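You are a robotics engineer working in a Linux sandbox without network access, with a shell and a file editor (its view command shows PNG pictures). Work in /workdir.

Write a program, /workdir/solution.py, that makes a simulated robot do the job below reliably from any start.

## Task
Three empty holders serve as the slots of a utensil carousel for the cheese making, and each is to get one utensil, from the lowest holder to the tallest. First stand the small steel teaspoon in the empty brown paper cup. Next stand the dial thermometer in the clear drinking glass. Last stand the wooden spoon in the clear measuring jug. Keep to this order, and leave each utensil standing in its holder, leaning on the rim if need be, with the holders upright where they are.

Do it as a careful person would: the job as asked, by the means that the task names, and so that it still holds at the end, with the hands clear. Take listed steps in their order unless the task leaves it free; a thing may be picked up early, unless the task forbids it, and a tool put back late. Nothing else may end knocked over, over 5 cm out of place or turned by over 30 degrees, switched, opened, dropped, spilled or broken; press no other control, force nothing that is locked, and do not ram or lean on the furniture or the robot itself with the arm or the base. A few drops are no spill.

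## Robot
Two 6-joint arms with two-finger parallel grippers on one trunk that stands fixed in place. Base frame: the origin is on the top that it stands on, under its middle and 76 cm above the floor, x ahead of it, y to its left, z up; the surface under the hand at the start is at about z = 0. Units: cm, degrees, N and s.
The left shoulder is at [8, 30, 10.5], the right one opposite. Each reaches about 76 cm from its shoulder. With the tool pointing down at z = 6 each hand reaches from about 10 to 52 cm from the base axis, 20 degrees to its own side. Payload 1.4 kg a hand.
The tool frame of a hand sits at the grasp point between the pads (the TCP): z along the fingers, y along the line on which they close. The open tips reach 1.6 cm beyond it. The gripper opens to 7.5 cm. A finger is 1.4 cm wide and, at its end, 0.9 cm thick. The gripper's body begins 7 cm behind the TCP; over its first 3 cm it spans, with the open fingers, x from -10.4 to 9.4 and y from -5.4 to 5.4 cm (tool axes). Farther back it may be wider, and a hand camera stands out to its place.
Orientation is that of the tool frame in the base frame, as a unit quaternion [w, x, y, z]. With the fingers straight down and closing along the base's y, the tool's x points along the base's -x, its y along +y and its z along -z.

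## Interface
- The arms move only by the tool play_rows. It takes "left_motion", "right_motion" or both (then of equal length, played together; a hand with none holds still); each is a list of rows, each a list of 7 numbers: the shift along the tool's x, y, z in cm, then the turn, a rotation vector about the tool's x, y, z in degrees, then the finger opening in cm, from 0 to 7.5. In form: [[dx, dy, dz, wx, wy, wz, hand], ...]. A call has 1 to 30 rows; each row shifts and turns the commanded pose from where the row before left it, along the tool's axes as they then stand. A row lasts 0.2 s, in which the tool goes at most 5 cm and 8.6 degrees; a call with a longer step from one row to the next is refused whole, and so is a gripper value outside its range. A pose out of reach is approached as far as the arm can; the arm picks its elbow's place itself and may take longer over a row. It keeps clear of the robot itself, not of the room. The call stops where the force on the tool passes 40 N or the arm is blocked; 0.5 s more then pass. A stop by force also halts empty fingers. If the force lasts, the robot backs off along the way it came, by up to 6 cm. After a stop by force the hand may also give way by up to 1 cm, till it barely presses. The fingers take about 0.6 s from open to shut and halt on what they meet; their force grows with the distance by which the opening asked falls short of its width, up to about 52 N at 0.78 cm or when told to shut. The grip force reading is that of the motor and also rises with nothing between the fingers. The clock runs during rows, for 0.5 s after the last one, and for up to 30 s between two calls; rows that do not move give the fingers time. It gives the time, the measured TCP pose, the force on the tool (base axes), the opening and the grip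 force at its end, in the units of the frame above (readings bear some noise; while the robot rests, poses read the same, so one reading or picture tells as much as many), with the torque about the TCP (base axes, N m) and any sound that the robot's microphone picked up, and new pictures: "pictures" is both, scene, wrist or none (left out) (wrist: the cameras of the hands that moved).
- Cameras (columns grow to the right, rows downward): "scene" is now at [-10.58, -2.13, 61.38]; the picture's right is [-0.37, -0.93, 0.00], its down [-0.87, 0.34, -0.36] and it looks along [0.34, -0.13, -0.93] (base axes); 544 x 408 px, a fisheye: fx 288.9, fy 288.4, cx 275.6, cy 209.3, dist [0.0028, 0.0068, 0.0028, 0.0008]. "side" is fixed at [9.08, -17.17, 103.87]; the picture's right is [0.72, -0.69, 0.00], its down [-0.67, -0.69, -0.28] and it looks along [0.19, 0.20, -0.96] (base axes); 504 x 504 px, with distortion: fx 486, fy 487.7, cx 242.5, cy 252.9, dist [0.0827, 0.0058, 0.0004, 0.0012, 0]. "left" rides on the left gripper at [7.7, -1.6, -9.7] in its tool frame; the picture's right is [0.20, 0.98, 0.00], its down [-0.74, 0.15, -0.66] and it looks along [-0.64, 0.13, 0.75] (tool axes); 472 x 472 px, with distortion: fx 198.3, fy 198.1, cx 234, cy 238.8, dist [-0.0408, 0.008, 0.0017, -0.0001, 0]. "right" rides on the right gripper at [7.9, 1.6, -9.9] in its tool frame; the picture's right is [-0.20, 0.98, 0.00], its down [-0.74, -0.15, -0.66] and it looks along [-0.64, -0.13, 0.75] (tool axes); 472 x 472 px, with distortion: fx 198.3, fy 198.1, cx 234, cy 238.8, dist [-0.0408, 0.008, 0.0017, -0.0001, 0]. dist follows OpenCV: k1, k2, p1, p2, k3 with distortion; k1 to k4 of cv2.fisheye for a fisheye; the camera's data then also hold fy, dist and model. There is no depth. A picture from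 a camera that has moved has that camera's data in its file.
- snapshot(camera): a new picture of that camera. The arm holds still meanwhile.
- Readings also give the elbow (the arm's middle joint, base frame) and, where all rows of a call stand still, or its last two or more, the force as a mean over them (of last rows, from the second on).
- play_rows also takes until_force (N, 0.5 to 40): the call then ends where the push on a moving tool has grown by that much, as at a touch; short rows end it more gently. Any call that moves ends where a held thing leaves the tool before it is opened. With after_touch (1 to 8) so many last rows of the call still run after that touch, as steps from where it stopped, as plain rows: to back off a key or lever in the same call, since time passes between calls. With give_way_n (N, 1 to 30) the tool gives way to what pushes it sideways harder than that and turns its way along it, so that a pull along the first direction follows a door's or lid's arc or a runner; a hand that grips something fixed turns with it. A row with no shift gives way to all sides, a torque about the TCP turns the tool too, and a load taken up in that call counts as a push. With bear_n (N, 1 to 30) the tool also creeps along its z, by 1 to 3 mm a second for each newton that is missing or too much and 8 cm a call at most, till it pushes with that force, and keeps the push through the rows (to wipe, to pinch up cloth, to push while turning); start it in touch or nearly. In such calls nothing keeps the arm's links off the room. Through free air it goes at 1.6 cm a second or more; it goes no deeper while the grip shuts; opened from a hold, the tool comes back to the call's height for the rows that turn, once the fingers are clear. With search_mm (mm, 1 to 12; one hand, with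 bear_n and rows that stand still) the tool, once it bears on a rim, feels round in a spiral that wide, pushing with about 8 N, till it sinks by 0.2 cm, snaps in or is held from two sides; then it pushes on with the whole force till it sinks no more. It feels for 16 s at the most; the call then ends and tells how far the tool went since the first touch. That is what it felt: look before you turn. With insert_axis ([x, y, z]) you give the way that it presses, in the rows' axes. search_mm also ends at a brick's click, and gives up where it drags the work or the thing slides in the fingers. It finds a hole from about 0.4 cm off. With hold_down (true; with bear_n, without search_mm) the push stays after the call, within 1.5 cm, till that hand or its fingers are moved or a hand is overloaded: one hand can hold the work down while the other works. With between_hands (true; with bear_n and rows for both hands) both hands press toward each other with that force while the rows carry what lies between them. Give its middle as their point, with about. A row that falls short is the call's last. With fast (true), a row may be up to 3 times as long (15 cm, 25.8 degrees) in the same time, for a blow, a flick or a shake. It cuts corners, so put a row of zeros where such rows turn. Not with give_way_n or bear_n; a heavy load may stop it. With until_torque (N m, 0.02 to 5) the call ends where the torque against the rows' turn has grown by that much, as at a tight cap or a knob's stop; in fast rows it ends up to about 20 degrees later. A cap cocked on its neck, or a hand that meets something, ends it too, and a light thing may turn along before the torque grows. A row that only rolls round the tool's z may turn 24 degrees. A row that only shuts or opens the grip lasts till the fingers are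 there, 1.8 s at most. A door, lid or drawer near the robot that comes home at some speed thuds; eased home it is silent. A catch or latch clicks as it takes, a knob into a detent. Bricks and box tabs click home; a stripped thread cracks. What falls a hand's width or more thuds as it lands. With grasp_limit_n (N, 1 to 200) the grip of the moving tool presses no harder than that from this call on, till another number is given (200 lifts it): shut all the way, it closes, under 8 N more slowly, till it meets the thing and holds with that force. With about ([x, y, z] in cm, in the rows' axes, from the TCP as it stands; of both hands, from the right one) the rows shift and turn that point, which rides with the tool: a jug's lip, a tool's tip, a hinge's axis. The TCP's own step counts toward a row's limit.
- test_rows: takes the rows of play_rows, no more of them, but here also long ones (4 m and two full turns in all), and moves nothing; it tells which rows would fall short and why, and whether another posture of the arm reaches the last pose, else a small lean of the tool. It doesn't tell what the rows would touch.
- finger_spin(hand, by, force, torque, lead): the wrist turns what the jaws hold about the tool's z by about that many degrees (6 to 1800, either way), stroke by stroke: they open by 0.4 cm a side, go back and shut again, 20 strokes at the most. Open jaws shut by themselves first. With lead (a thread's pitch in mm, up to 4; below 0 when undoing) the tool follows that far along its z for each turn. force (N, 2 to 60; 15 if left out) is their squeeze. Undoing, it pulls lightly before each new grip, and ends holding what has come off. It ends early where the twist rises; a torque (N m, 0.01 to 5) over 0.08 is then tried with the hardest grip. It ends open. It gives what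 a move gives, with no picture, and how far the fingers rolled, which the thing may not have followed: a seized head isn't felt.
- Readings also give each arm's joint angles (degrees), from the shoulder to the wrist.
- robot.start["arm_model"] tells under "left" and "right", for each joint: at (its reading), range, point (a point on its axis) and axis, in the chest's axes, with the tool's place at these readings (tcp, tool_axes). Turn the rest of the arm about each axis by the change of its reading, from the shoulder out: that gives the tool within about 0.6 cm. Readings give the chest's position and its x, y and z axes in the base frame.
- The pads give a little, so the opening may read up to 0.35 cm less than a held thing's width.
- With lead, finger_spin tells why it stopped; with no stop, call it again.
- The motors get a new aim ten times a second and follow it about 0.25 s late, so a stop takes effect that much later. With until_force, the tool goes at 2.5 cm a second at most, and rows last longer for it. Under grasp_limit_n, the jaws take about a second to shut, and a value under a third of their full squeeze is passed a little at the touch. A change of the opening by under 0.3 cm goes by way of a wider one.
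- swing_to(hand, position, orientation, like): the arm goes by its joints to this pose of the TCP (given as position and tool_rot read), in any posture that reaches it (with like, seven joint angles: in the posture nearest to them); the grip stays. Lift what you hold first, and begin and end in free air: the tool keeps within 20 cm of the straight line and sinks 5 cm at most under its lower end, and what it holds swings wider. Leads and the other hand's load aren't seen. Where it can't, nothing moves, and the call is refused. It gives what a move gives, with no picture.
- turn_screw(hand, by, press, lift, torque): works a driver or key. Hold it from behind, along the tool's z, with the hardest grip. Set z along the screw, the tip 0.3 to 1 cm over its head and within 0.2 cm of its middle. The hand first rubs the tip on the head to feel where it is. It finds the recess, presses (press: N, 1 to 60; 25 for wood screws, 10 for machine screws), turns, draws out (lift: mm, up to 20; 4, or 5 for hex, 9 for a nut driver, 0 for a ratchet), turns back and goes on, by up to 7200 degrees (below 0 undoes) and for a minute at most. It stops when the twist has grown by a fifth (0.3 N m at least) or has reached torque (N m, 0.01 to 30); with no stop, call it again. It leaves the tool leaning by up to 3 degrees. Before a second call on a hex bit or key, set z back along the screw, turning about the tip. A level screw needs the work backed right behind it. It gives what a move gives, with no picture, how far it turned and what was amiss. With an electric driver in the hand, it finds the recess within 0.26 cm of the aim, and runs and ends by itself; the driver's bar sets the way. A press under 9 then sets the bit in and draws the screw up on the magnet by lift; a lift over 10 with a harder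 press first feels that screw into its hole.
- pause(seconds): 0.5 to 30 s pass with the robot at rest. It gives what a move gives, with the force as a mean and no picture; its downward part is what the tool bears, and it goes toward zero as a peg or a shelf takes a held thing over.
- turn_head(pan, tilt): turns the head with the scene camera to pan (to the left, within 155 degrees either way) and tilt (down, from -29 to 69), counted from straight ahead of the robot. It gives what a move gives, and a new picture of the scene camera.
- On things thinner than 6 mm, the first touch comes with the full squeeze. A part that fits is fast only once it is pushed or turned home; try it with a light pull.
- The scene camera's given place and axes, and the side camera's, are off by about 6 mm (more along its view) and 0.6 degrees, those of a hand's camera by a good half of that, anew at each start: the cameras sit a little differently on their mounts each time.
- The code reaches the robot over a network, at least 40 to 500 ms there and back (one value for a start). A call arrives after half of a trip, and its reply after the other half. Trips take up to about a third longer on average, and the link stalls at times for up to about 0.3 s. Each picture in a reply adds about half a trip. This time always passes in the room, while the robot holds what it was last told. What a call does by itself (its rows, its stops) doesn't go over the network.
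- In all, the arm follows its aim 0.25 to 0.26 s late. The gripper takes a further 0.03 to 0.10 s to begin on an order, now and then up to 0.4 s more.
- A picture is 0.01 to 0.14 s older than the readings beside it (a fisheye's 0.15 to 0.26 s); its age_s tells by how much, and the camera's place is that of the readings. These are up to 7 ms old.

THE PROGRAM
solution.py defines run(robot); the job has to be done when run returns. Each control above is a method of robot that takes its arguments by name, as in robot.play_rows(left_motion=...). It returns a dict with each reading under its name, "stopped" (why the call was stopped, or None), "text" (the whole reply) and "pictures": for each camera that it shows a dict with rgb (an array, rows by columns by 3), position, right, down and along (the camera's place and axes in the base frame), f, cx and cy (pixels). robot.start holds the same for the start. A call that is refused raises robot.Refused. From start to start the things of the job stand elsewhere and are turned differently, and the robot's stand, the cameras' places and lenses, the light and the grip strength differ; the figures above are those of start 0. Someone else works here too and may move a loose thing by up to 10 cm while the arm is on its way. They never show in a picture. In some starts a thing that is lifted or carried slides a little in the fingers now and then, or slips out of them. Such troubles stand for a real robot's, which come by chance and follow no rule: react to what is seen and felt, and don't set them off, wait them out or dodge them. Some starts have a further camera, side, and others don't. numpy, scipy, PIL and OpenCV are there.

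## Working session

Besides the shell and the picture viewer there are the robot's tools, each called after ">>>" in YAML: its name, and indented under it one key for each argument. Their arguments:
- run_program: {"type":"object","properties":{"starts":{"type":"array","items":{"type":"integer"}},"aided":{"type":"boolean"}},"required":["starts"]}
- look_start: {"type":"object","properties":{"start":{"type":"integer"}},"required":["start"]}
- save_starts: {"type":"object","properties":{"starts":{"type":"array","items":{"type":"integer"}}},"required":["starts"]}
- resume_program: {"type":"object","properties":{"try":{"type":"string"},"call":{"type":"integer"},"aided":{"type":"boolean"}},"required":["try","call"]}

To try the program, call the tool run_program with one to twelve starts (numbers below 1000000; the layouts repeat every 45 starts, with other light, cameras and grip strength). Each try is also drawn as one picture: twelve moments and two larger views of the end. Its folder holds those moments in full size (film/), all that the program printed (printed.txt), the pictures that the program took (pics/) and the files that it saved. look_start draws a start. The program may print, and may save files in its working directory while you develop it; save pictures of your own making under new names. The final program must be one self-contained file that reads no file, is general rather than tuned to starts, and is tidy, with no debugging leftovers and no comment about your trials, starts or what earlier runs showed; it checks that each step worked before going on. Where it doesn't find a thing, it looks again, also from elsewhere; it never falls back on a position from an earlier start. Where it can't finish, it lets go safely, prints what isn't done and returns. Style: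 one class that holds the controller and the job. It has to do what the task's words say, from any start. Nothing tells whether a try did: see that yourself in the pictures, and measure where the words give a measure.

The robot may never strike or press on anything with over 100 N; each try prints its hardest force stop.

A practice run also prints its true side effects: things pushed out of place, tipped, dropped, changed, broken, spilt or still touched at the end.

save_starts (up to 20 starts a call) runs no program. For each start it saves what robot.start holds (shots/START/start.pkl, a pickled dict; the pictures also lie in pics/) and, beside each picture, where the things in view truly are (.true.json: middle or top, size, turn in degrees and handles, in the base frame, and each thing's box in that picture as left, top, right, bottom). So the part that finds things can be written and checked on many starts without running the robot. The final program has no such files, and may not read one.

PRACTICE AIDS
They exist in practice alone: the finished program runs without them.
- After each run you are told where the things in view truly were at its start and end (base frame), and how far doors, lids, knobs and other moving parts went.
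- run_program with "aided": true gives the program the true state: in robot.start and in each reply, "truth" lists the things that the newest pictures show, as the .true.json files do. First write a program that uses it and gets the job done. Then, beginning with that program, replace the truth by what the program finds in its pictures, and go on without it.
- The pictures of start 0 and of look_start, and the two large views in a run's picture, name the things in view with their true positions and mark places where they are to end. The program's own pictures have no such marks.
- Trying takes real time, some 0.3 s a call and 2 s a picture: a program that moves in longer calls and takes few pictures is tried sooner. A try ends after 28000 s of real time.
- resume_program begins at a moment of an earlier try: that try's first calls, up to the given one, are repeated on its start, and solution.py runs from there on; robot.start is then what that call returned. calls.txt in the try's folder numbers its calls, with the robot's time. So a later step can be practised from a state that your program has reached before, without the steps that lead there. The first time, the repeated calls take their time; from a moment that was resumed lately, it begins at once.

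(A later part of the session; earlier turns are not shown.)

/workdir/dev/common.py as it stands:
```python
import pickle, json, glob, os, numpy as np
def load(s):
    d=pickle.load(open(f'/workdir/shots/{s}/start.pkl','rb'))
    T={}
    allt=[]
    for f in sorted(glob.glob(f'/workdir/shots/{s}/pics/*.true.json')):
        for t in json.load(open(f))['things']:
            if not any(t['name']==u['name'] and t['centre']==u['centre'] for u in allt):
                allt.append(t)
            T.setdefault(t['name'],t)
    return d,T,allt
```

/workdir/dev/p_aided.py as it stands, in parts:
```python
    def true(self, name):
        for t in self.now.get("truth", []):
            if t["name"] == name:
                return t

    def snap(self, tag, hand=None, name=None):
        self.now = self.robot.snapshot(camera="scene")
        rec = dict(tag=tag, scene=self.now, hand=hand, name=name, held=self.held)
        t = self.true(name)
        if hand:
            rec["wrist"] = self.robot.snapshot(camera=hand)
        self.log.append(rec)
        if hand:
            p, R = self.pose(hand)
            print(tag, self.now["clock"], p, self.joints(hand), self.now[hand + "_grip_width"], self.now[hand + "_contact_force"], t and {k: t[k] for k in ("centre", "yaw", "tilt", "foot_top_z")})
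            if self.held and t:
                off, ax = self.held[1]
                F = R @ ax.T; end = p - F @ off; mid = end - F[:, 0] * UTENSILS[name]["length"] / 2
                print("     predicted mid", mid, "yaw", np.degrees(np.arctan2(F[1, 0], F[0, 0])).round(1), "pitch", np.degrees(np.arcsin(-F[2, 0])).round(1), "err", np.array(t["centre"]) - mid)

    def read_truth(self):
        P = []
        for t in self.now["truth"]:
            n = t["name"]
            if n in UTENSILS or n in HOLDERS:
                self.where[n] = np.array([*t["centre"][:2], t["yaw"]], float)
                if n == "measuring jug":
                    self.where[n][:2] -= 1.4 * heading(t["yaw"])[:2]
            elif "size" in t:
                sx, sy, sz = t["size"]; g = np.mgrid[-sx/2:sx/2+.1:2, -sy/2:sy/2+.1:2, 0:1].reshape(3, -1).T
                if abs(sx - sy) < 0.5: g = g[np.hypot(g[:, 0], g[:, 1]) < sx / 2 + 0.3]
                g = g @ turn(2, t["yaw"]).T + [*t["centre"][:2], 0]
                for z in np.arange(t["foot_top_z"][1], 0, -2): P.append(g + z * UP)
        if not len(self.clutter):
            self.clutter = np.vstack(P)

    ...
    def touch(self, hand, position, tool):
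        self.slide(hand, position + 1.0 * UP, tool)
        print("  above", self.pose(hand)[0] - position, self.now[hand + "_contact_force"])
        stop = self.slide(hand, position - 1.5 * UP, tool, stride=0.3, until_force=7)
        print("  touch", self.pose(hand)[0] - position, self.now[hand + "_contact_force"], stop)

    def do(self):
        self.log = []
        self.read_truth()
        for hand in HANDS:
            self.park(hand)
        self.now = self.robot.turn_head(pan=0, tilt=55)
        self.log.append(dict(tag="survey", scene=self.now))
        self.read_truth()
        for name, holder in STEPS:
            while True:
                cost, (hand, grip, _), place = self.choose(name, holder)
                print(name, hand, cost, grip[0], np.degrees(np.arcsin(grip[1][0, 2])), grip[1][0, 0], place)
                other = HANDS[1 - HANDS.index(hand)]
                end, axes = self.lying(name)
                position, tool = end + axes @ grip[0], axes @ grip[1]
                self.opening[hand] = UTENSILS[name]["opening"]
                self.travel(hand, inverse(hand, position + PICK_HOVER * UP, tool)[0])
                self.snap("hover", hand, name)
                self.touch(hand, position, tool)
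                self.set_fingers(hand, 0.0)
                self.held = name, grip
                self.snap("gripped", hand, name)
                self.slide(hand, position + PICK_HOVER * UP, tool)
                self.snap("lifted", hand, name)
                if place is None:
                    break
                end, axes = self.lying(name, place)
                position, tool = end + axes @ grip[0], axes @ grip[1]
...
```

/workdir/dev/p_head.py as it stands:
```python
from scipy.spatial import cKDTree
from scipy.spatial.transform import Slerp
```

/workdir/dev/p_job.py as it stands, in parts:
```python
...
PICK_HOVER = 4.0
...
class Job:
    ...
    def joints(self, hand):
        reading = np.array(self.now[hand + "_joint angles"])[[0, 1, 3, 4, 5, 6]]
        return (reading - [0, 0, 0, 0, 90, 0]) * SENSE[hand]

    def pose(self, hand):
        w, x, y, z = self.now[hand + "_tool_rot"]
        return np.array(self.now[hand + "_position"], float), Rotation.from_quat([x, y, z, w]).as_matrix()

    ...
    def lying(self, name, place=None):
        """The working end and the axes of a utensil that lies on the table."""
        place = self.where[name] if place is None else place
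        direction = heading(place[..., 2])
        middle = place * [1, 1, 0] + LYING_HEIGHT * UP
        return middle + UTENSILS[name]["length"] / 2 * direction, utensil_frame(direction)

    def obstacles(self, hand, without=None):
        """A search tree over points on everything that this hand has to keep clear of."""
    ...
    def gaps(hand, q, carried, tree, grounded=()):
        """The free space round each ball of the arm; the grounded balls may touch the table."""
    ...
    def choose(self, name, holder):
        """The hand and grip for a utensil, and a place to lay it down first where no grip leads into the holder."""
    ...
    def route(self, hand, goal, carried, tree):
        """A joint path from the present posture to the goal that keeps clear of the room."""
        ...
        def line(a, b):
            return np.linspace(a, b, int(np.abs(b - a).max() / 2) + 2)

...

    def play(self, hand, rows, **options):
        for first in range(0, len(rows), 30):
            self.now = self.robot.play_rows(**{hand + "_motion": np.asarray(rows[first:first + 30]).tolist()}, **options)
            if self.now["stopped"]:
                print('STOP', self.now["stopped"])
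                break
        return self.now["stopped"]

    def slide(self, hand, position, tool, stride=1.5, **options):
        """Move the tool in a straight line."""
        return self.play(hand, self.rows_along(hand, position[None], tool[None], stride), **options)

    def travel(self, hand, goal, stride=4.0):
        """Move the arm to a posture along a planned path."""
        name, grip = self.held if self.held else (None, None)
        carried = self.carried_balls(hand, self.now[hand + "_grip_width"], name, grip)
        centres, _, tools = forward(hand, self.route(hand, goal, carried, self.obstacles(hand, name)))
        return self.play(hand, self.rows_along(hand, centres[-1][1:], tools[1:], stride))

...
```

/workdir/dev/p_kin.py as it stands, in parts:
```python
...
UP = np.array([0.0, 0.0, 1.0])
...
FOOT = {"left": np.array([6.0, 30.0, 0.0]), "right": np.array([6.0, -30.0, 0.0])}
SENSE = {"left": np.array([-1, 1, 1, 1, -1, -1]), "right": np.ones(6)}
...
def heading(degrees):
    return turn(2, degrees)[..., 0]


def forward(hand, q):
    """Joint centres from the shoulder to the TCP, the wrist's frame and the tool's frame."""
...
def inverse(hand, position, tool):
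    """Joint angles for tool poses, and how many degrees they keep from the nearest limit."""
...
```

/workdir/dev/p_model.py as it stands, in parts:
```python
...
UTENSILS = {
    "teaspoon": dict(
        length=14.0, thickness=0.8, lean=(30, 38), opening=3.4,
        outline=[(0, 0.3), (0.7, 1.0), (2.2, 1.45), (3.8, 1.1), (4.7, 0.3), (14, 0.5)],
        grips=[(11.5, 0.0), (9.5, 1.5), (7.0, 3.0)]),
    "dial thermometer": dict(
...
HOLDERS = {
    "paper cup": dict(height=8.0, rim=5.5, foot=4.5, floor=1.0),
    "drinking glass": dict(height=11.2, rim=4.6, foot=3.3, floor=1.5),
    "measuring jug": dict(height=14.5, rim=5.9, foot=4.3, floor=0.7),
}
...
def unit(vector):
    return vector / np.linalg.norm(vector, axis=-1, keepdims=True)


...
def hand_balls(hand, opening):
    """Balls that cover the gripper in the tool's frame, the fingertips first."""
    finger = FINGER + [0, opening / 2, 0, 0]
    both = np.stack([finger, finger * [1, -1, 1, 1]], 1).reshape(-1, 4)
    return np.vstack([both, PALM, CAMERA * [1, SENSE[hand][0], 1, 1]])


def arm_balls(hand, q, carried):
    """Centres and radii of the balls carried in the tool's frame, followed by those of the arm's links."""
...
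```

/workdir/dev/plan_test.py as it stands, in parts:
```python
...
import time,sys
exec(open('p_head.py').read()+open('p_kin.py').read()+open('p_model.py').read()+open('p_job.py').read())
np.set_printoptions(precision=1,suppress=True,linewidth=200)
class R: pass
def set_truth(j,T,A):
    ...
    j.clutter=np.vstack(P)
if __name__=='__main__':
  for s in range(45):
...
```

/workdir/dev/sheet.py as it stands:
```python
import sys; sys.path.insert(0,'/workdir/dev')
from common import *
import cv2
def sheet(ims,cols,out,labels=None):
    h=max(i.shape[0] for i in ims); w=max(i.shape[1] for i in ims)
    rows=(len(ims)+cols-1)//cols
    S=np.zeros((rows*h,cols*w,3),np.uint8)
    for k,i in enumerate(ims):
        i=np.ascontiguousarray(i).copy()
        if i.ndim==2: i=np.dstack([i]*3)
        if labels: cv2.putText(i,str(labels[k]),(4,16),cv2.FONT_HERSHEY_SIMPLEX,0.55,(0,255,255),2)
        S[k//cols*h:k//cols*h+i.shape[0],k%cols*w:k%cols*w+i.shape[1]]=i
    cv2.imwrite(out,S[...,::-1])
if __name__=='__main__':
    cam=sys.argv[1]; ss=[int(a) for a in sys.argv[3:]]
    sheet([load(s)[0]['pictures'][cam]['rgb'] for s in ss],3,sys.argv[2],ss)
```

```bash
cd /workdir/dev; cat > park.py <<'E'
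from plan_test import *
from sheet import sheet; import cv2
d,T,A=load(0); r=R(); r.start=d; j=Job(r); set_truth(j,T,A)
tree=j.obstacles('left')
cam=np.array([-8.5,0,63]); G=np.mgrid[0:70:0.5,-20:85:0.5,0:1].reshape(3,-1).T
ims=[];lab=[]
for q in [[40,-45,95,35,0,0],[0,-50,110,15,0,0],[90,-30,100,30,0,0],[70,-20,95,45,0,0],[110,-10,100,30,0,0],[135,0,100,30,0,0],[100,-25,110,50,0,0],[60,-35,100,20,0,0]]:
    hb=hand_balls('left',7.5); C,Rr=arm_balls('left',np.array(q,float),hb)
    print(q,forward('left',q)[0][3:]-FOOT['left'],j.gaps('left',np.array([q],float),hb,tree).min())
    C=np.vstack([C,[[6,30,5],[7,30,10]]]); Rr=np.r_[Rr,4.5,5]
    im=np.zeros(len(G))
    for z,w in((0,150),(14,100)):
        D=unit(G+z*UP-cam); v=C-cam; t=D@v.T; dist=np.sqrt(np.maximum((v**2).sum(1)-t**2,0))
        im+=w*(dist<Rr).any(1)
    im=np.dstack([im.reshape(140,210)[::-1,::-1].astype(np.uint8)]*3).copy()
    for s in range(45):
        _,T,_=load(s)
        for n in list(UTENSILS)+list(HOLDERS):
            c=T[n]['centre']; e=heading(T[n]['yaw'])*(UTENSILS[n]['length']/2 if n in UTENSILS else 0.3)
            f=lambda p:(int(209-(p[1]+20)*2),int(139-p[0]*2))
            cv2.line(im,f(c+e),f(c-e),(0,255,0) if n in UTENSILS else (255,0,0),1)
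    ims.append(cv2.resize(im,None,fx=1.5,fy=1.5)); lab.append(q)
sheet(ims,4,'../view/a.png',lab)
E
python3 park.py
```

```text
[40, -45, 95, 35, 0, 0] [[ 4.3  3.6 50.2]
 [17.3 14.5 47.2]] 5.5
[0, -50, 110, 15, 0, 0] [[ 7.1  0.  46.8]
 [24.3  0.  46.9]] 5.5
[90, -30, 100, 30, 0, 0] [[ 0.  17.1 46.1]
 [ 0.  32.7 38.9]] 5.5
[70, -20, 95, 45, 0, 0] [[ 7.3 20.2 43.7]
 [11.5 31.7 31.6]] 5.5
[110, -10, 100, 30, 0, 0] [[ -9.7  26.6  38.8]
 [-13.9  38.1  26.7]] 5.5
[135, 0, 100, 30, 0, 0] [[-23.2  23.2  33.8]
 [-30.2  30.2  19.7]] 5.5
[100, -25, 110, 50, 0, 0] [[-3.5 19.7 37.3]
 [-5.  28.2 22.4]] 5.5
[60, -35, 100, 20, 0, 0] [[ 6.9 12.  48.6]
 [15.4 26.7 45.6]] 5.5
```

View /workdir/view/a.png

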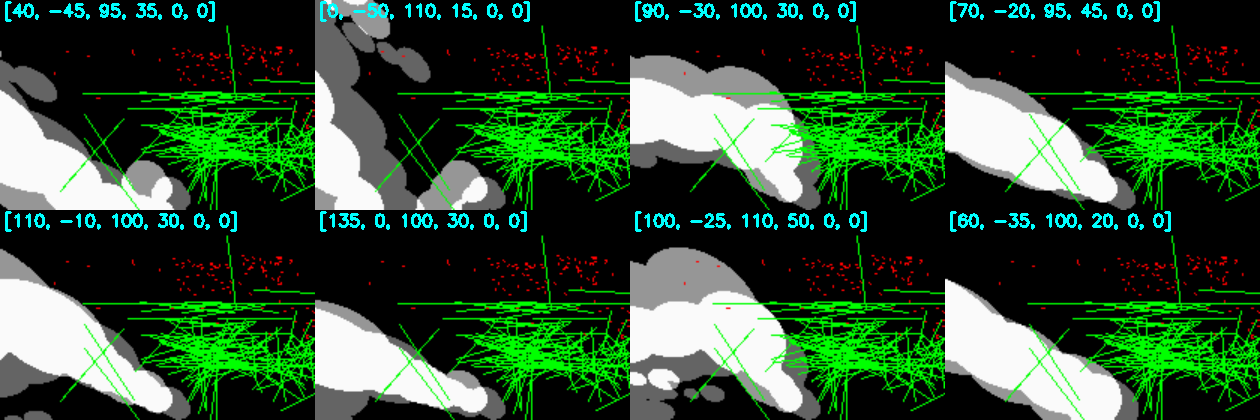

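```bash
cd /workdir/dev; sed -i 's/^PARK = .*/PARK = np.array([8.0, -48, 110, 18, 0, 0])/' p_job.py; cat > mock.py <<'E'
from common import *
import time,sys,io,contextlib
src=''.join(open(f).read() for f in ['p_head.py','p_kin.py','p_model.py','p_job.py','p_aided.py'])
exec(src)
np.set_printoptions(precision=1,suppress=True,linewidth=200)
class Mock:
    def __init__(s,n):
        d,T,A=load(n); s.start=dict(d,truth=A); s.st=dict(s.start); s.rows=0; s.worst=99; s.jump=0
    def play_rows(s,left_motion=None,right_motion=None,**k):
        s.st=dict(s.st)
        for h,rows in(('left',left_motion),('right',right_motion)):
            if rows is None: continue
            assert len(rows)<=30
            p=np.array(s.st[h+'_position'],float); w,x,y,z=s.st[h+'_tool_rot']; R=Rotation.from_quat([x,y,z,w]).as_matrix()
            q0=inverse(h,p,R)[0]
            for r in rows:
                assert np.linalg.norm(r[:3])<=5 and np.linalg.norm(r[3:6])<=8.6,r
                p=p+R@r[:3]; R=R@Rotation.from_rotvec(r[3:6],degrees=True).as_matrix(); s.rows+=1
                q,m=inverse(h,p,R); s.worst=min(s.worst,m); s.jump=max(s.jump,np.abs(q-q0).max()); q0=q
                if k.get('until_force') and p[2]<1.5: break
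            x,y,z,w=Rotation.from_matrix(R).as_quat()
            s.st[h+'_position']=p; s.st[h+'_tool_rot']=[w,x,y,z]; s.st[h+'_joint angles']=np.insert(q*SENSE[h]+[0,0,0,0,90,0],2,0); s.st[h+'_grip_width']=rows[-1][6]
        return s.st
    def snapshot(s,**k): return s.st
    turn_head=snapshot
if __name__=='__main__':
  for n in ([int(a) for a in sys.argv[1:]] or range(45)):
    m=Mock(n); j=Job(m); t0=time.time(); f=io.StringIO(); err=''
    try:
        with contextlib.redirect_stdout(f): j.do()
    except Exception as e:
        import traceback; err=repr(e)+str([x.name+str(x.lineno) for x in traceback.extract_tb(e.__traceback__)])
    print(n,m.rows,round(m.worst,1),round(m.jump,1),round(time.time()-t0),err,flush=True)
E
timeout 500 python3 mock.py 0 3 2 8 11 21 26 30 31 13
```

```text
0 340 5.8 7.2 11 
3 350 6.2 7.6 13 
2 364 6.1 8.5 12 
8 388 5.8 6.6 23 
11 424 6.1 8.4 14 
21 402 8.8 7.5 14 
26 351 5.2 11.6 16 
30 304 6.1 9.9 10 
31 301 6.2 7.7 9 
13 433 5.5 7.3 19 
```

```bash
cd /workdir/dev; cat p_head.py p_kin.py p_model.py p_job.py p_aided.py > ../solution.py
```

```text
(no output)
```

>>> run_program:
  starts: [0,3]
  aided: true

```text
start 0: the program crashed; ended at 15 s after 6 calls; force stops 0; side effects: none; picture: runs/006_start0/film.png
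truly, at the start (base frame, cm): teaspoon middle [10.0, -9.9, 0.7], turned 56.0 degrees; paper cup middle [29.7, -16.7, 4.0], turned 24.0 degrees; dial thermometer middle [31.9, 15.3, 0.6], turned 85.0 degrees; drinking glass middle [45.0, -9.2, 5.6], turned -170.0 degrees; wooden spoon middle [21.4, 8.0, 0.8], turned -100.0 degrees; measuring jug middle [45.1, 10.3, 7.3], turned 98.0 degrees; paper cup of salt middle [33.1, -34.7, 4.0], turned 10.0 degrees; dough scraper middle [47.7, -27.4, 0.6], turned 90.0 degrees; ricotta basket middle [47.0, 38.5, 3.6], turned -90.0 degrees; dough scraper middle [46.1, -23.2, 0.9], turned -93.0 degrees; ricotta basket middle [60.0, 39.0, 3.6], turned -73.0 degrees; hob plus button middle [40.6, -52.7, 3.8], slid to -0.0 (shut 0.0, open 0.2); hob minus button middle [44.6, -52.7, 3.8], slid to -0.0 (shut 0.0, open 0.2); steel dish middle [27.7, -51.5, 1.6], turned -90.0 degrees; ladle middle [26.5, 62.0, 4.4], turned -88.0 degrees; hob power button middle [59.0, -52.7, 3.8], slid to -0.0 (shut 0.0, open 0.2)
truly, at the end (base frame, cm): teaspoon middle [10.0, -9.9, 0.7], turned 56.0 degrees; paper cup middle [29.7, -16.7, 4.0], turned 24.0 degrees; dial thermometer middle [31.9, 15.3, 0.6], turned 85.0 degrees; drinking glass middle [45.0, -9.2, 5.6], turned -170.0 degrees; wooden spoon middle [21.4, 8.0, 0.8], turned -100.0 degrees; measuring jug middle [45.1, 10.3, 7.3], turned 98.0 degrees; paper cup of salt middle [33.1, -34.7, 4.0], turned 10.0 degrees; dough scraper middle [46.1, -23.2, 0.9], turned -93.0 degrees; steel dish middle [27.7, -51.5, 1.6], turned -90.0 degrees; dough scraper middle [47.7, -27.4, 0.6], turned 90.0 degrees
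truly, parts that move: hob plus button slides from 0 (shut) to 2 (open) mm: -0 at the start, -0 to -0 on the way, -0 at the end; hob minus button slides from 0 (shut) to 2 (open) mm: -0 at the start, -0 to -0 on the way, -0 at the end; hob power button slides from 0 (shut) to 2 (open) mm: -0 at the start, -0 to -0 on the way, -0 at the end
teaspoon right 1.3544972944431284 [-12.    0.   -1.2] 20.0 -0.9396926207859084 None
Traceback (most recent call last):
  File "solution.py", line 510, in run
    job.do()
    ~~~~~~^^
  File "solution.py", line 469, in do
    self.snap("hover", hand, name)
    ~~~~~~~~~^^^^^^^^^^^^^^^^^^^^^
  File "solution.py", line 420, in snap
    p, R = self.pose(hand)
           ~~~~~~~~~^^^^^^
  File "solution.py", line 199, in pose
    w, x, y, z = self.now[hand + "_tool_rot"]
                 ~~~~~~~~^^^^^^^^^^^^^^^^^^^^
KeyError: 'right_tool_rot'

start 3: the program crashed; ended at 16 s after 6 calls; force stops 0; side effects: spare cup was pushed out of place; spare cup is still touched; picture: runs/006_start3/film.png
truly, at the start (base frame, cm): teaspoon middle [21.8, -7.5, 0.7], turned 105.0 degrees; paper cup middle [35.5, -20.0, 4.0], turned -179.0 degrees; dial thermometer middle [38.5, -0.4, 0.6], turned -90.0 degrees; drinking glass middle [48.9, -3.3, 5.6], turned -13.0 degrees; wooden spoon middle [27.0, 22.3, 0.8], turned 88.0 degrees; measuring jug middle [50.0, 17.1, 7.3], turned 93.0 degrees; paper cup of salt middle [38.1, -34.7, 4.0], turned 10.0 degrees; dough scraper middle [52.7, -27.4, 0.6], turned 90.0 degrees; ricotta basket middle [52.0, 38.5, 3.6], turned -90.0 degrees; dough scraper middle [51.1, -23.2, 0.9], turned -93.0 degrees; hob plus button middle [45.6, -52.7, 3.8], slid to -0.0 (shut 0.0, open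 0.2); steel dish middle [32.7, -51.5, 1.6], turned -90.0 degrees; hob minus button middle [49.6, -52.7, 3.8], slid to -0.0 (shut 0.0, open 0.2); ladle middle [31.5, 62.0, 4.4], turned -88.0 degrees; ricotta basket middle [65.0, 39.0, 3.6], turned -73.0 degrees; egg middle [71.1, -36.5, 3.3], turned 23.0 degrees
truly, at the end (base frame, cm): teaspoon middle [21.8, -7.5, 0.7], turned 105.0 degrees; paper cup middle [29.2, -12.9, 5.6], turned -168.0 degrees; dial thermometer middle [38.5, -0.4, 0.6], turned -90.0 degrees; drinking glass middle [48.9, -3.3, 5.6], turned -13.0 degrees; wooden spoon middle [27.0, 22.3, 0.8], turned 88.0 degrees; measuring jug middle [50.0, 17.1, 7.3], turned 93.0 degrees; paper cup of salt middle [38.1, -34.7, 4.0], turned 10.0 degrees; dough scraper middle [51.1, -23.2, 0.9], turned -93.0 degrees; dough scraper middle [52.7, -27.4, 0.6], turned 90.0 degrees; steel dish middle [32.7, -51.5, 1.6], turned -90.0 degrees
truly, parts that move: hob plus button slides from 0 (shut) to 2 (open) mm: -0 at the start, -0 to -0 on the way, -0 at the end; hob minus button slides from 0 (shut) to 2 (open) mm: -0 at the start, -0 to -0 on the way, -0 at the end
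teaspoon right 1.0820001850481136 [-12.    0.   -1.2] 20.0 -0.9396926207859084 None
Traceback (most recent call last):
  File "solution.py", line 510, in run
    job.do()
    ~~~~~~^^
  File "solution.py", line 469, in do
    self.snap("hover", hand, name)
    ~~~~~~~~~^^^^^^^^^^^^^^^^^^^^^
  File "solution.py", line 420, in snap
    p, R = self.pose(hand)
           ~~~~~~~~~^^^^^^
  File "solution.py", line 199, in pose
    w, x, y, z = self.now[hand + "_tool_rot"]
                 ~~~~~~~~^^^^^^^^^^^^^^^^^^^^
KeyError: 'right_tool_rot'
```

```bash
cd /workdir/dev; cat ../runs/006_start3/calls.txt; ls ../runs/006_start3/film; python3 -c "
from sheet import *
f=sorted(glob.glob('../runs/006_start3/film/*.png'))[6:]
ims=[cv2.imread(x)[...,::-1] for x in f]; print(ims[0].shape)
sheet([cv2.resize(i,(480,360)) for i in ims],3,'../view/a.png',[x[-10:] for x in f])"
```

```text
1 3.8 s play_rows
2 7.6 s play_rows
3 8.9 s turn_head
4 15.3 s play_rows
5 15.4 s snapshot
6 15.5 s snapshot
00_0s.png
01_0s.png
02_8s.png
03_8s.png
04_9s.png
05_9s.png
06_15s.png
07_15s.png
08_15s.png
09_15s.png
10_16s.png
11_16s.png
(400, 640, 3)
```

View /workdir/view/a.png

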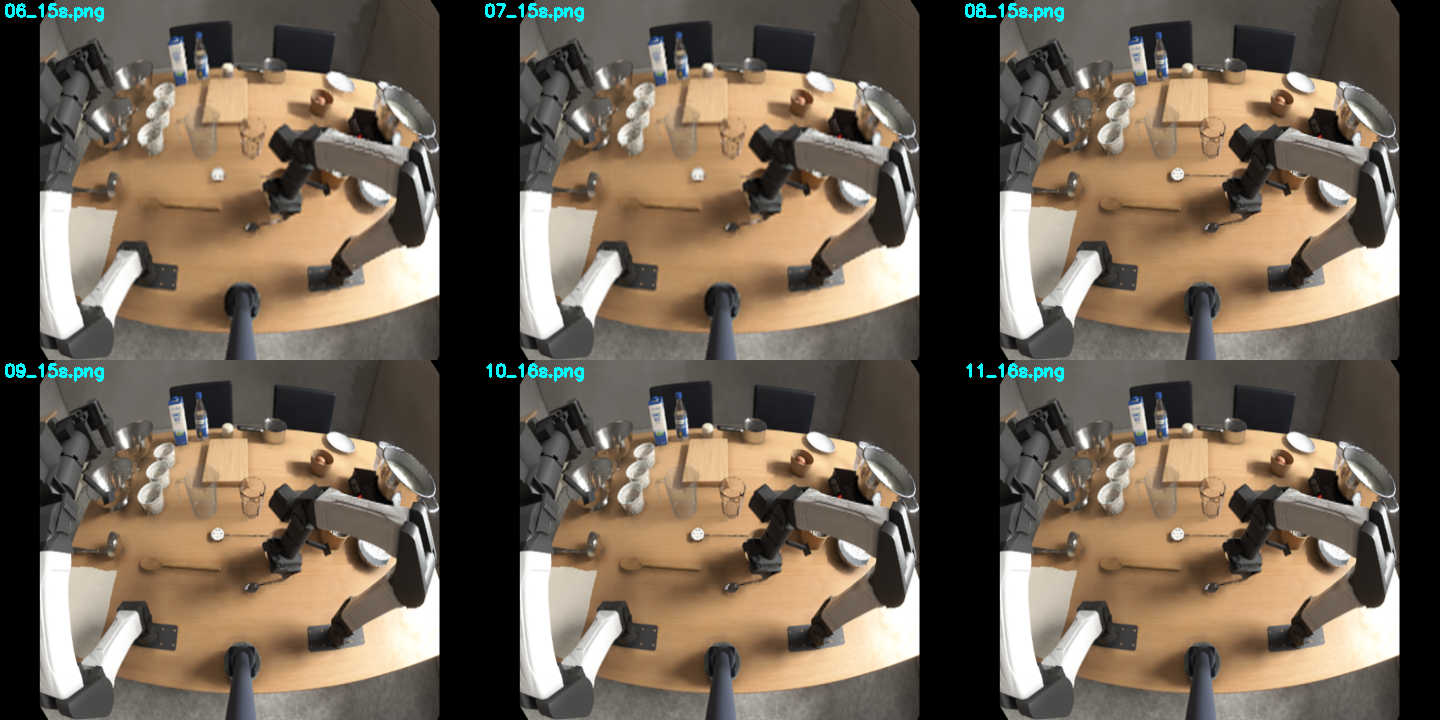

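```bash
cd /workdir/dev; ls ../runs/006_start3/pics; python3 - <<'E'
from mock import *
from sheet import sheet; import cv2
L=pickle.load(open('../runs/006_start3/log.pkl','rb'))
print(L[1]['wrist'].keys()); p=L[1]['wrist']['pictures']['right']; print({k:v for k,v in p.items() if k!='rgb'}); print([t for t in L[1]['wrist']['truth'] if 'cup' in t['name']])
print(L[0]['scene']['text'])
m=Mock(3); j=Job(m); j.read_truth(); j.now=L[0]['scene']; j.read_truth()
cost,(hand,grip,_),place=j.choose('teaspoon','paper cup'); end,axes=j.lying('teaspoon'); pos,tool=end+axes@grip[0],axes@grip[1]
print('cam',pos+4*UP+tool@[7.9,1.6,-9.9])
hb=hand_balls(hand,7.5); tree=j.obstacles(hand); path=j.route(hand,inverse(hand,pos+4*UP,tool)[0],hb,tree)
for q in path[::-6][::-1]: print(q,forward(hand,q)[0][-1],j.gaps(hand,q[None],hb,tree).min().round(1))
sheet([L[0]['scene']['pictures']['scene']['rgb'],p['rgb']],2,'../view/a.png')
E
```

```text
000_left.json
000_left.png
000_right.json
000_right.png
000_scene.json
000_scene.png
000_side.json
000_side.png
004_scene.json
004_scene.png
007_scene.json
007_scene.png
008_right.json
008_right.png
dict_keys(['stopped', 'text', 'taken', 'truth', 'pictures'])
{'position': array([ 24.5, -23.3,  12.6]), 'right': array([-1. , -0.1,  0.1]), 'down': array([0. , 0.5, 0.9]), 'along': array([-0.1,  0.9, -0.5]), 'f': 198.3, 'cx': 234.0, 'cy': 238.8, 'fy': 198.1, 'dist': array([-0.,  0.,  0., -0.,  0.]), 'model': 'radial', 'age_s': 0.075}
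[{'name': 'paper cup', 'centre': [29.2, -12.9, 5.6], 'size': [11.2, 11.2, 8.0], 'yaw': -168.0, 'tilt': 25, 'foot_top_z': [-1.4, 12.5]}, {'name': 'paper cup of salt', 'centre': [38.1, -34.7, 4.0], 'size': [11.2, 11.2, 8.0], 'yaw': 10.0, 'tilt': 0, 'foot_top_z': [0.0, 8.0]}]
clock: 8.9
left_position: [31.43, 33.45, 44.71]
left_tool_rot: [0.761, -0.046, 0.645, 0.051]
left_contact_force: [0.5, -1.2, 1.9]
left_ft_torque: [-0.02, 0.08, -0.03]
left_grip_width: 7.51
left_grip_force: 0.1
left_joint angles: [-7.5, -47.7, 0.0, 109.6, 18.7, 90.4, 0.2]
left_elbow: [-11.08, 27.8, 28.39]
right_position: [31.38, -33.52, 44.5]
right_tool_rot: [0.761, 0.045, 0.645, -0.056]
right_contact_force: [-0.8, 0.1, -0.1]
right_ft_torque: [-0.03, 0.06, -0.02]
right_grip_width: 7.5
right_grip_force: 0.0
right_joint angles: [-7.3, -48.2, 0.0, 110.3, 18.3, 90.8, -0.4]
right_elbow: [-11.44, -28.01, 28.13]
chest position: [-0.0, -0.0, 10.48]
chest axes: [[1.0, 0.0, 0.0], [0.0, 1.0, 0.0], [0.0, 0.0, 1.0]]
head pan, tilt: [0.0, 55.1]
cam [ 24.3 -23.1  12.3]
[ -4.  -45.6 111.2  20.6  -0.7  -4.2] [ 33.1 -32.   41.8] 5.5
[  6.  -38.  113.7  27.5  -5.  -15.7] [ 36.3 -26.6  33.5] 5.5
[ 16.  -30.3 116.3  34.3  -9.4 -27.3] [ 36.1 -20.6  25.4] 5.5
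[ 25.9 -22.6 118.9  41.2 -13.7 -38.8] [ 33.  -15.4  18. ] 5.5
[ 35.8 -14.9 121.7  47.9 -17.7 -50.3] [ 27.9 -12.   11.5] 4.2
[ 42.8  -8.2 126.8  51.8 -17.6 -60.7] [ 23.1 -12.3   5.7] 4.2
```

View /workdir/view/a.png

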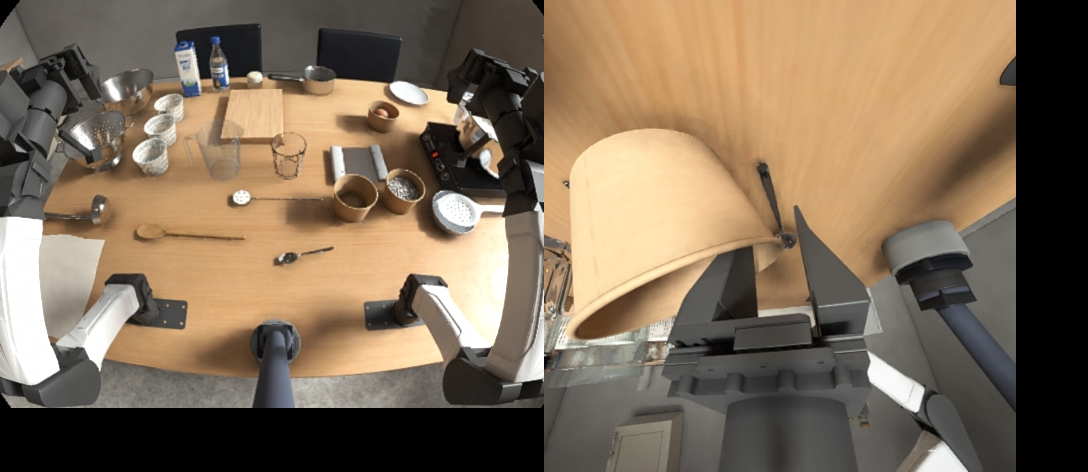

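```bash
cd /workdir/dev; python3 - <<'E'
s=open('p_aided.py').read()
s=s.replace('''        self.now = self.robot.snapshot(camera="scene")
        rec = dict(tag=tag, scene=self.now, hand=hand, name=name, held=self.held)
        t = self.true(name)
        if hand:
            rec["wrist"] = self.robot.snapshot(camera=hand)
''','''        self.play(hand, [[0, 0, 0, 0, 0, 0, self.opening[hand]]], pictures="both")
        rec = dict(tag=tag, scene=self.now, hand=hand, name=name, held=self.held)
        t = self.true(name)
''')
s=s.replace('''    def read_truth(self):''','''    def play(self, hand, rows, **options):
        n = 30 if options else 6
        for first in range(0, len(rows), n):
            self.now = self.robot.play_rows(**{hand + "_motion": np.asarray(rows[first:first + n]).tolist()}, **options)
            for t in self.now.get("truth", []):
                old = self.seen.get(t["name"])
                if old is not None and t["name"] not in ("dough scraper", "ricotta basket", "egg", "colander") and np.linalg.norm(np.array(old) - t["centre"]) > 0.5 and t["name"] != self.current:
                    print("MOVED", self.now["clock"], t["name"], old, t["centre"], hand, self.pose(hand)[0])
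                self.seen[t["name"]] = t["centre"]
            if self.now["stopped"]:
                print("STOP", self.now["stopped"])
                break
        return self.now["stopped"]

    def read_truth(self):''')
s=s.replace("        self.log = []\n","        self.log = []; self.seen = {}; self.current = None\n")
s=s.replace('''                self.travel(hand, inverse(hand, position + PICK_HOVER * UP, tool)[0])
                self.snap("hover", hand, name)
''','''                self.travel(hand, inverse(hand, position + PICK_HOVER * UP, tool)[0])
                self.snap("hover", hand, name)
                self.current = name
''')
open('p_aided.py','w').write(s)
E
python3 mock.py 0; cat p_head.py p_kin.py p_model.py p_job.py p_aided.py > ../solution.py
```

```text
0 361 5.8 7.2 10 
```

>>> run_program:
  starts: [0,3]
  aided: true

```text
start 0: the program ran to its end; ended at 144 s after 96 calls; force stops 0; side effects: none; picture: runs/007_start0/film.png
truly, at the start (base frame, cm): teaspoon middle [10.0, -9.9, 0.7], turned 56.0 degrees; paper cup middle [29.7, -16.7, 4.0], turned 24.0 degrees; dial thermometer middle [31.9, 15.3, 0.6], turned 85.0 degrees; drinking glass middle [45.0, -9.2, 5.6], turned -170.0 degrees; wooden spoon middle [21.4, 8.0, 0.8], turned -100.0 degrees; measuring jug middle [45.1, 10.3, 7.3], turned 98.0 degrees; paper cup of salt middle [33.1, -34.7, 4.0], turned 10.0 degrees; dough scraper middle [47.7, -27.4, 0.6], turned 90.0 degrees; ricotta basket middle [47.0, 38.5, 3.6], turned -90.0 degrees; dough scraper middle [46.1, -23.2, 0.9], turned -93.0 degrees; ricotta basket middle [60.0, 39.0, 3.6], turned -73.0 degrees; hob plus button middle [40.6, -52.7, 3.8], slid to -0.0 (shut 0.0, open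 0.2); hob minus button middle [44.6, -52.7, 3.8], slid to -0.0 (shut 0.0, open 0.2); steel dish middle [27.7, -51.5, 1.6], turned -90.0 degrees; ladle middle [26.5, 62.0, 4.4], turned -88.0 degrees; hob power button middle [59.0, -52.7, 3.8], slid to -0.0 (shut 0.0, open 0.2)
truly, at the end (base frame, cm): teaspoon middle [31.1, -17.9, 5.8], turned 147.0 degrees; paper cup middle [29.7, -16.7, 4.0], turned 24.0 degrees; dial thermometer middle [48.3, -28.4, 1.4], turned -174.0 degrees; drinking glass middle [45.0, -9.2, 5.6], turned -170.0 degrees; wooden spoon middle [48.4, 6.6, 12.9], turned 148.0 degrees; measuring jug middle [45.1, 10.4, 7.3], turned 98.0 degrees; paper cup of salt middle [33.1, -34.7, 4.0], turned 10.0 degrees
truly, parts that move: hob plus button slides from 0 (shut) to 2 (open) mm: -0 at the start, -0 to -0 on the way, -0 at the end; hob minus button slides from 0 (shut) to 2 (open) mm: -0 at the start, -0 to -0 on the way, -0 at the end; hob power button slides from 0 (shut) to 2 (open) mm: -0 at the start, -0 to -0 on the way, -0 at the end
5, 13.6], 'yaw': 114.0, 'tilt': 75, 'foot_top_z': [1.6, 25.7]}
     predicted mid [ 45.7 -11.8  13.6] yaw 109.0 pitch 75.6 err [-0.6  0.3 -0. ]
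released 92.1 [ 45.9 -12.   18.9] [-38.2  24.6  91.   -9.1  32.3   8.9] 4.55 [0.7, -0.4, 1.7] {'centre': [48.3, -28.4, 1.4], 'yaw': -174.0, 'tilt': 176, 'foot_top_z': [0.0, 2.7]}
clear 99.3 [31.6 33.8 45.1] [ 10.  -47.5 109.7  17.3   2.6  -0.1] 4.55 [0.1, -1.1, -0.5] {'centre': [48.3, -28.4, 1.4], 'yaw': -174.0, 'tilt': 176, 'foot_top_z': [0.0, 2.7]}
wooden spoon left 1.972782259862858 [-23.7   0.   -1.2] 10.0 0.984807753012208 None
hover 110.8 [22.7 16.4  5.7] [-19.7 -16.  136.3  58.    9.9 -99.7] 4.05 [1.1, 1.0, -0.5] {'centre': [21.4, 8.0, 0.8], 'yaw': -100.0, 'tilt': 0, 'foot_top_z': [0.0, 1.6]}
  above [0. 0. 1.] [-0.7, -0.4, 1.1]
STOP stopped in row 6 (left hand): the force on the tool changed by as much as was asked; the commanded pose now lies on the row's line, as far along as the tool got
  touch [-0.1 -0.1 -0. ] [1.5, -0.3, 0.9] stopped in row 6 (left hand): the force on the tool changed by as much as was asked; the commanded pose now lies on the row's line, as far along as the tool got
gripped 116.1 [22.8 16.6  1.7] [-19.2 -11.7 143.   47.2   9.9 -99.3] 1.06 [-2.1, 0.1, 0.4] {'centre': [21.7, 8.0, 0.8], 'yaw': -98.0, 'tilt': 2, 'foot_top_z': [-0.1, 1.7]}
     predicted mid [21.3  8.   0.5] yaw -100.0 pitch -0.0 err [0.4 0.  0.3]
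lifted 118.3 [22.9 16.6  5.6] [-19.1 -16.  136.6  57.4   9.7 -99.2] 1.05 [0.3, 0.8, -2.2] {'centre': [21.8, 8.0, 4.6], 'yaw': -98.0, 'tilt': 2, 'foot_top_z': [3.7, 5.5]}
     predicted mid [21.4  8.   4.4] yaw -100.1 pitch 0.1 err [ 0.4 -0.   0.2]
over 129.4 [47.7  7.1 39.8] [-25.8  11.5  52.8  46.6   9.6   3.8] 1.05 [2.8, -0.7, 3.2] {'centre': [46.8, 7.2, 31.0], 'yaw': 152.0, 'tilt': 80, 'foot_top_z': [16.1, 45.9]}
     predicted mid [47.3  7.4 31. ] yaw 143.1 pitch 79.4 err [-0.5 -0.2  0. ]
in 135.4 [47.6  7.2 24.4] [-25.8  -1.3 105.    6.9   9.5   3.7] 1.05 [1.7, -1.2, 1.0] {'centre': [46.6, 7.3, 15.6], 'yaw': 153.0, 'tilt': 81, 'foot_top_z': [0.7, 30.5]}
     predicted mid [47.3  7.4 15.6] yaw 143.1 pitch 79.7 err [-0.7 -0.1 -0. ]
released 138.6 [47.7  7.1 24.6] [-25.8  -1.4 105.2   6.2   9.4   3.6] 4.49 [2.3, -1.1, 1.2] {'centre': [48.4, 6.6, 12.9], 'yaw': 148.0, 'tilt': 57, 'foot_top_z': [-0.2, 26.0]}
clear 144.2 [31.4 33.6 45.1] [  8.  -47.6 109.2  18.5   0.1   0.7] 4.49 [0.6, -1.0, -0.8] {'centre': [48.4, 6.6, 12.9], 'yaw': 148.0, 'tilt': 57, 'foot_top_z': [-0.2, 26.0]}

start 3: the program ran to its end; ended at 149 s after 100 calls; force stops 0; side effects: none; picture: runs/007_start3/film.png
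truly, at the start (base frame, cm): teaspoon middle [21.8, -7.5, 0.7], turned 105.0 degrees; paper cup middle [35.5, -20.0, 4.0], turned -179.0 degrees; dial thermometer middle [38.5, -0.4, 0.6], turned -90.0 degrees; drinking glass middle [48.9, -3.3, 5.6], turned -13.0 degrees; wooden spoon middle [27.0, 22.3, 0.8], turned 88.0 degrees; measuring jug middle [50.0, 17.1, 7.3], turned 93.0 degrees; paper cup of salt middle [38.1, -34.7, 4.0], turned 10.0 degrees; dough scraper middle [52.7, -27.4, 0.6], turned 90.0 degrees; ricotta basket middle [52.0, 38.5, 3.6], turned -90.0 degrees; dough scraper middle [51.1, -23.2, 0.9], turned -93.0 degrees; hob plus button middle [45.6, -52.7, 3.8], slid to -0.0 (shut 0.0, open 0.2); steel dish middle [32.7, -51.5, 1.6], turned -90.0 degrees; hob minus button middle [49.6, -52.7, 3.8], slid to -0.0 (shut 0.0, open 0.2); ladle middle [31.5, 62.0, 4.4], turned -88.0 degrees; ricotta basket middle [65.0, 39.0, 3.6], turned -73.0 degrees; egg middle [71.1, -36.5, 3.3], turned 23.0 degrees
truly, at the end (base frame, cm): teaspoon middle [35.8, -18.3, 5.7], turned -99.0 degrees; paper cup middle [35.5, -20.0, 4.0], turned -179.0 degrees; dial thermometer middle [48.6, 1.6, 12.0], turned -91.0 degrees; drinking glass middle [48.9, -3.3, 5.6], turned -13.0 degrees; wooden spoon middle [53.6, 14.2, 12.9], turned 153.0 degrees; measuring jug middle [50.0, 17.1, 7.3], turned 93.0 degrees; paper cup of salt middle [38.1, -34.7, 4.0], turned 10.0 degrees
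truly, parts that move: hob plus button slides from 0 (shut) to 2 (open) mm: -0 at the start, -0 to -0 on the way, -0 at the end; hob minus button slides from 0 (shut) to 2 (open) mm: -0 at the start, -0 to -0 on the way, -0 at the end
': [48.1, 0.2, 13.8], 'yaw': -87.0, 'tilt': 82, 'foot_top_z': [1.3, 26.2]}
     predicted mid [48.5  0.5 13.3] yaw -85.1 pitch 69.6 err [-0.4 -0.3  0.5]
released 94.7 [47.2  1.9 18.9] [-52.   26.2  83.8  39.4 -48.3 105. ] 4.58 [-2.3, 3.7, -0.2] {'centre': [48.6, 1.6, 12.0], 'yaw': -91.0, 'tilt': 86, 'foot_top_z': [1.4, 22.7]}
clear 105.7 [31.1 33.9 44.7] [  9.8 -48.6 110.6  17.9   1.4  -0.1] 4.58 [0.7, -1.1, 0.0] {'centre': [48.6, 1.6, 12.0], 'yaw': -91.0, 'tilt': 86, 'foot_top_z': [1.4, 22.7]}
wooden spoon left 1.972782259862848 [-23.5   0.   -1.1] 0.0 1.0 None
hover 116.1 [26.8 13.3  5.9] [-45.5   6.2 113.2  59.8   0.1  46.8] 4.03 [-0.4, 1.1, -1.3] {'centre': [27.0, 22.3, 0.8], 'yaw': 88.0, 'tilt': 0, 'foot_top_z': [0.0, 1.6]}
  above [-0.1  0.   1. ] [-1.3, 1.0, 1.6]
STOP stopped in row 6 (left hand): the force on the tool changed by as much as was asked; the commanded pose now lies on the row's line, as far along as the tool got
  touch [-0.  -0.1 -0. ] [0.2, -1.0, 1.2] stopped in row 6 (left hand): the force on the tool changed by as much as was asked; the commanded pose now lies on the row's line, as far along as the tool got
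gripped 121.2 [26.6 13.8  1.6] [-45.2   9.8 119.6  51.   -0.   46.8] 1.07 [-0.2, -0.1, 0.4] {'centre': [27.7, 22.3, 0.8], 'yaw': 86.0, 'tilt': 3, 'foot_top_z': [-0.1, 1.7]}
     predicted mid [26.9 22.3  0.5] yaw 88.1 pitch -0.3 err [ 0.8 -0.   0.3]
lifted 123.4 [26.9 13.8  5.5] [-44.8   6.1 114.4  58.9  -0.   47. ] 1.07 [-0.4, 0.1, -2.0] {'centre': [27.9, 22.3, 4.5], 'yaw': 86.0, 'tilt': 4, 'foot_top_z': [3.3, 5.7]}
     predicted mid [27.1 22.3  4.3] yaw 88.2 pitch 0.6 err [ 0.8 -0.   0.2]
over 134.2 [52.9 14.5 39.5] [-15.8   4.9  71.6  24.2   8.    1.8] 1.07 [-1.1, -0.3, -1.6] {'centre': [52.6, 14.7, 30.8], 'yaw': 144.0, 'tilt': 82, 'foot_top_z': [15.9, 45.8]}
     predicted mid [52.4 14.7 30.9] yaw 154.4 pitch 79.3 err [ 0.2 -0.  -0.1]
in 140.2 [52.8 14.2 24.5] [-16.   -0.9 113.9 -13.4   7.9   0.9] 1.07 [-0.7, 0.1, 0.4] {'centre': [52.6, 14.5, 15.8], 'yaw': 147.0, 'tilt': 83, 'foot_top_z': [0.8, 30.8]}
     predicted mid [52.4 14.3 15.9] yaw 158.6 pitch 80.5 err [ 0.2  0.2 -0.1]
released 143.0 [52.8 14.2 24.7] [-16.   -0.9 113.9 -13.8   7.9   0.8] 4.48 [-0.5, -0.3, 1.7] {'centre': [53.6, 14.2, 12.9], 'yaw': 153.0, 'tilt': 57, 'foot_top_z': [-0.1, 26.0]}
clear 148.6 [31.5 33.6 45. ] [  8.5 -47.6 109.4  18.    0.8  -0.1] 4.48 [0.1, -0.4, 0.1] {'centre': [53.6, 14.2, 12.9], 'yaw': 153.0, 'tilt': 57, 'foot_top_z': [-0.1, 26.0]}
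```

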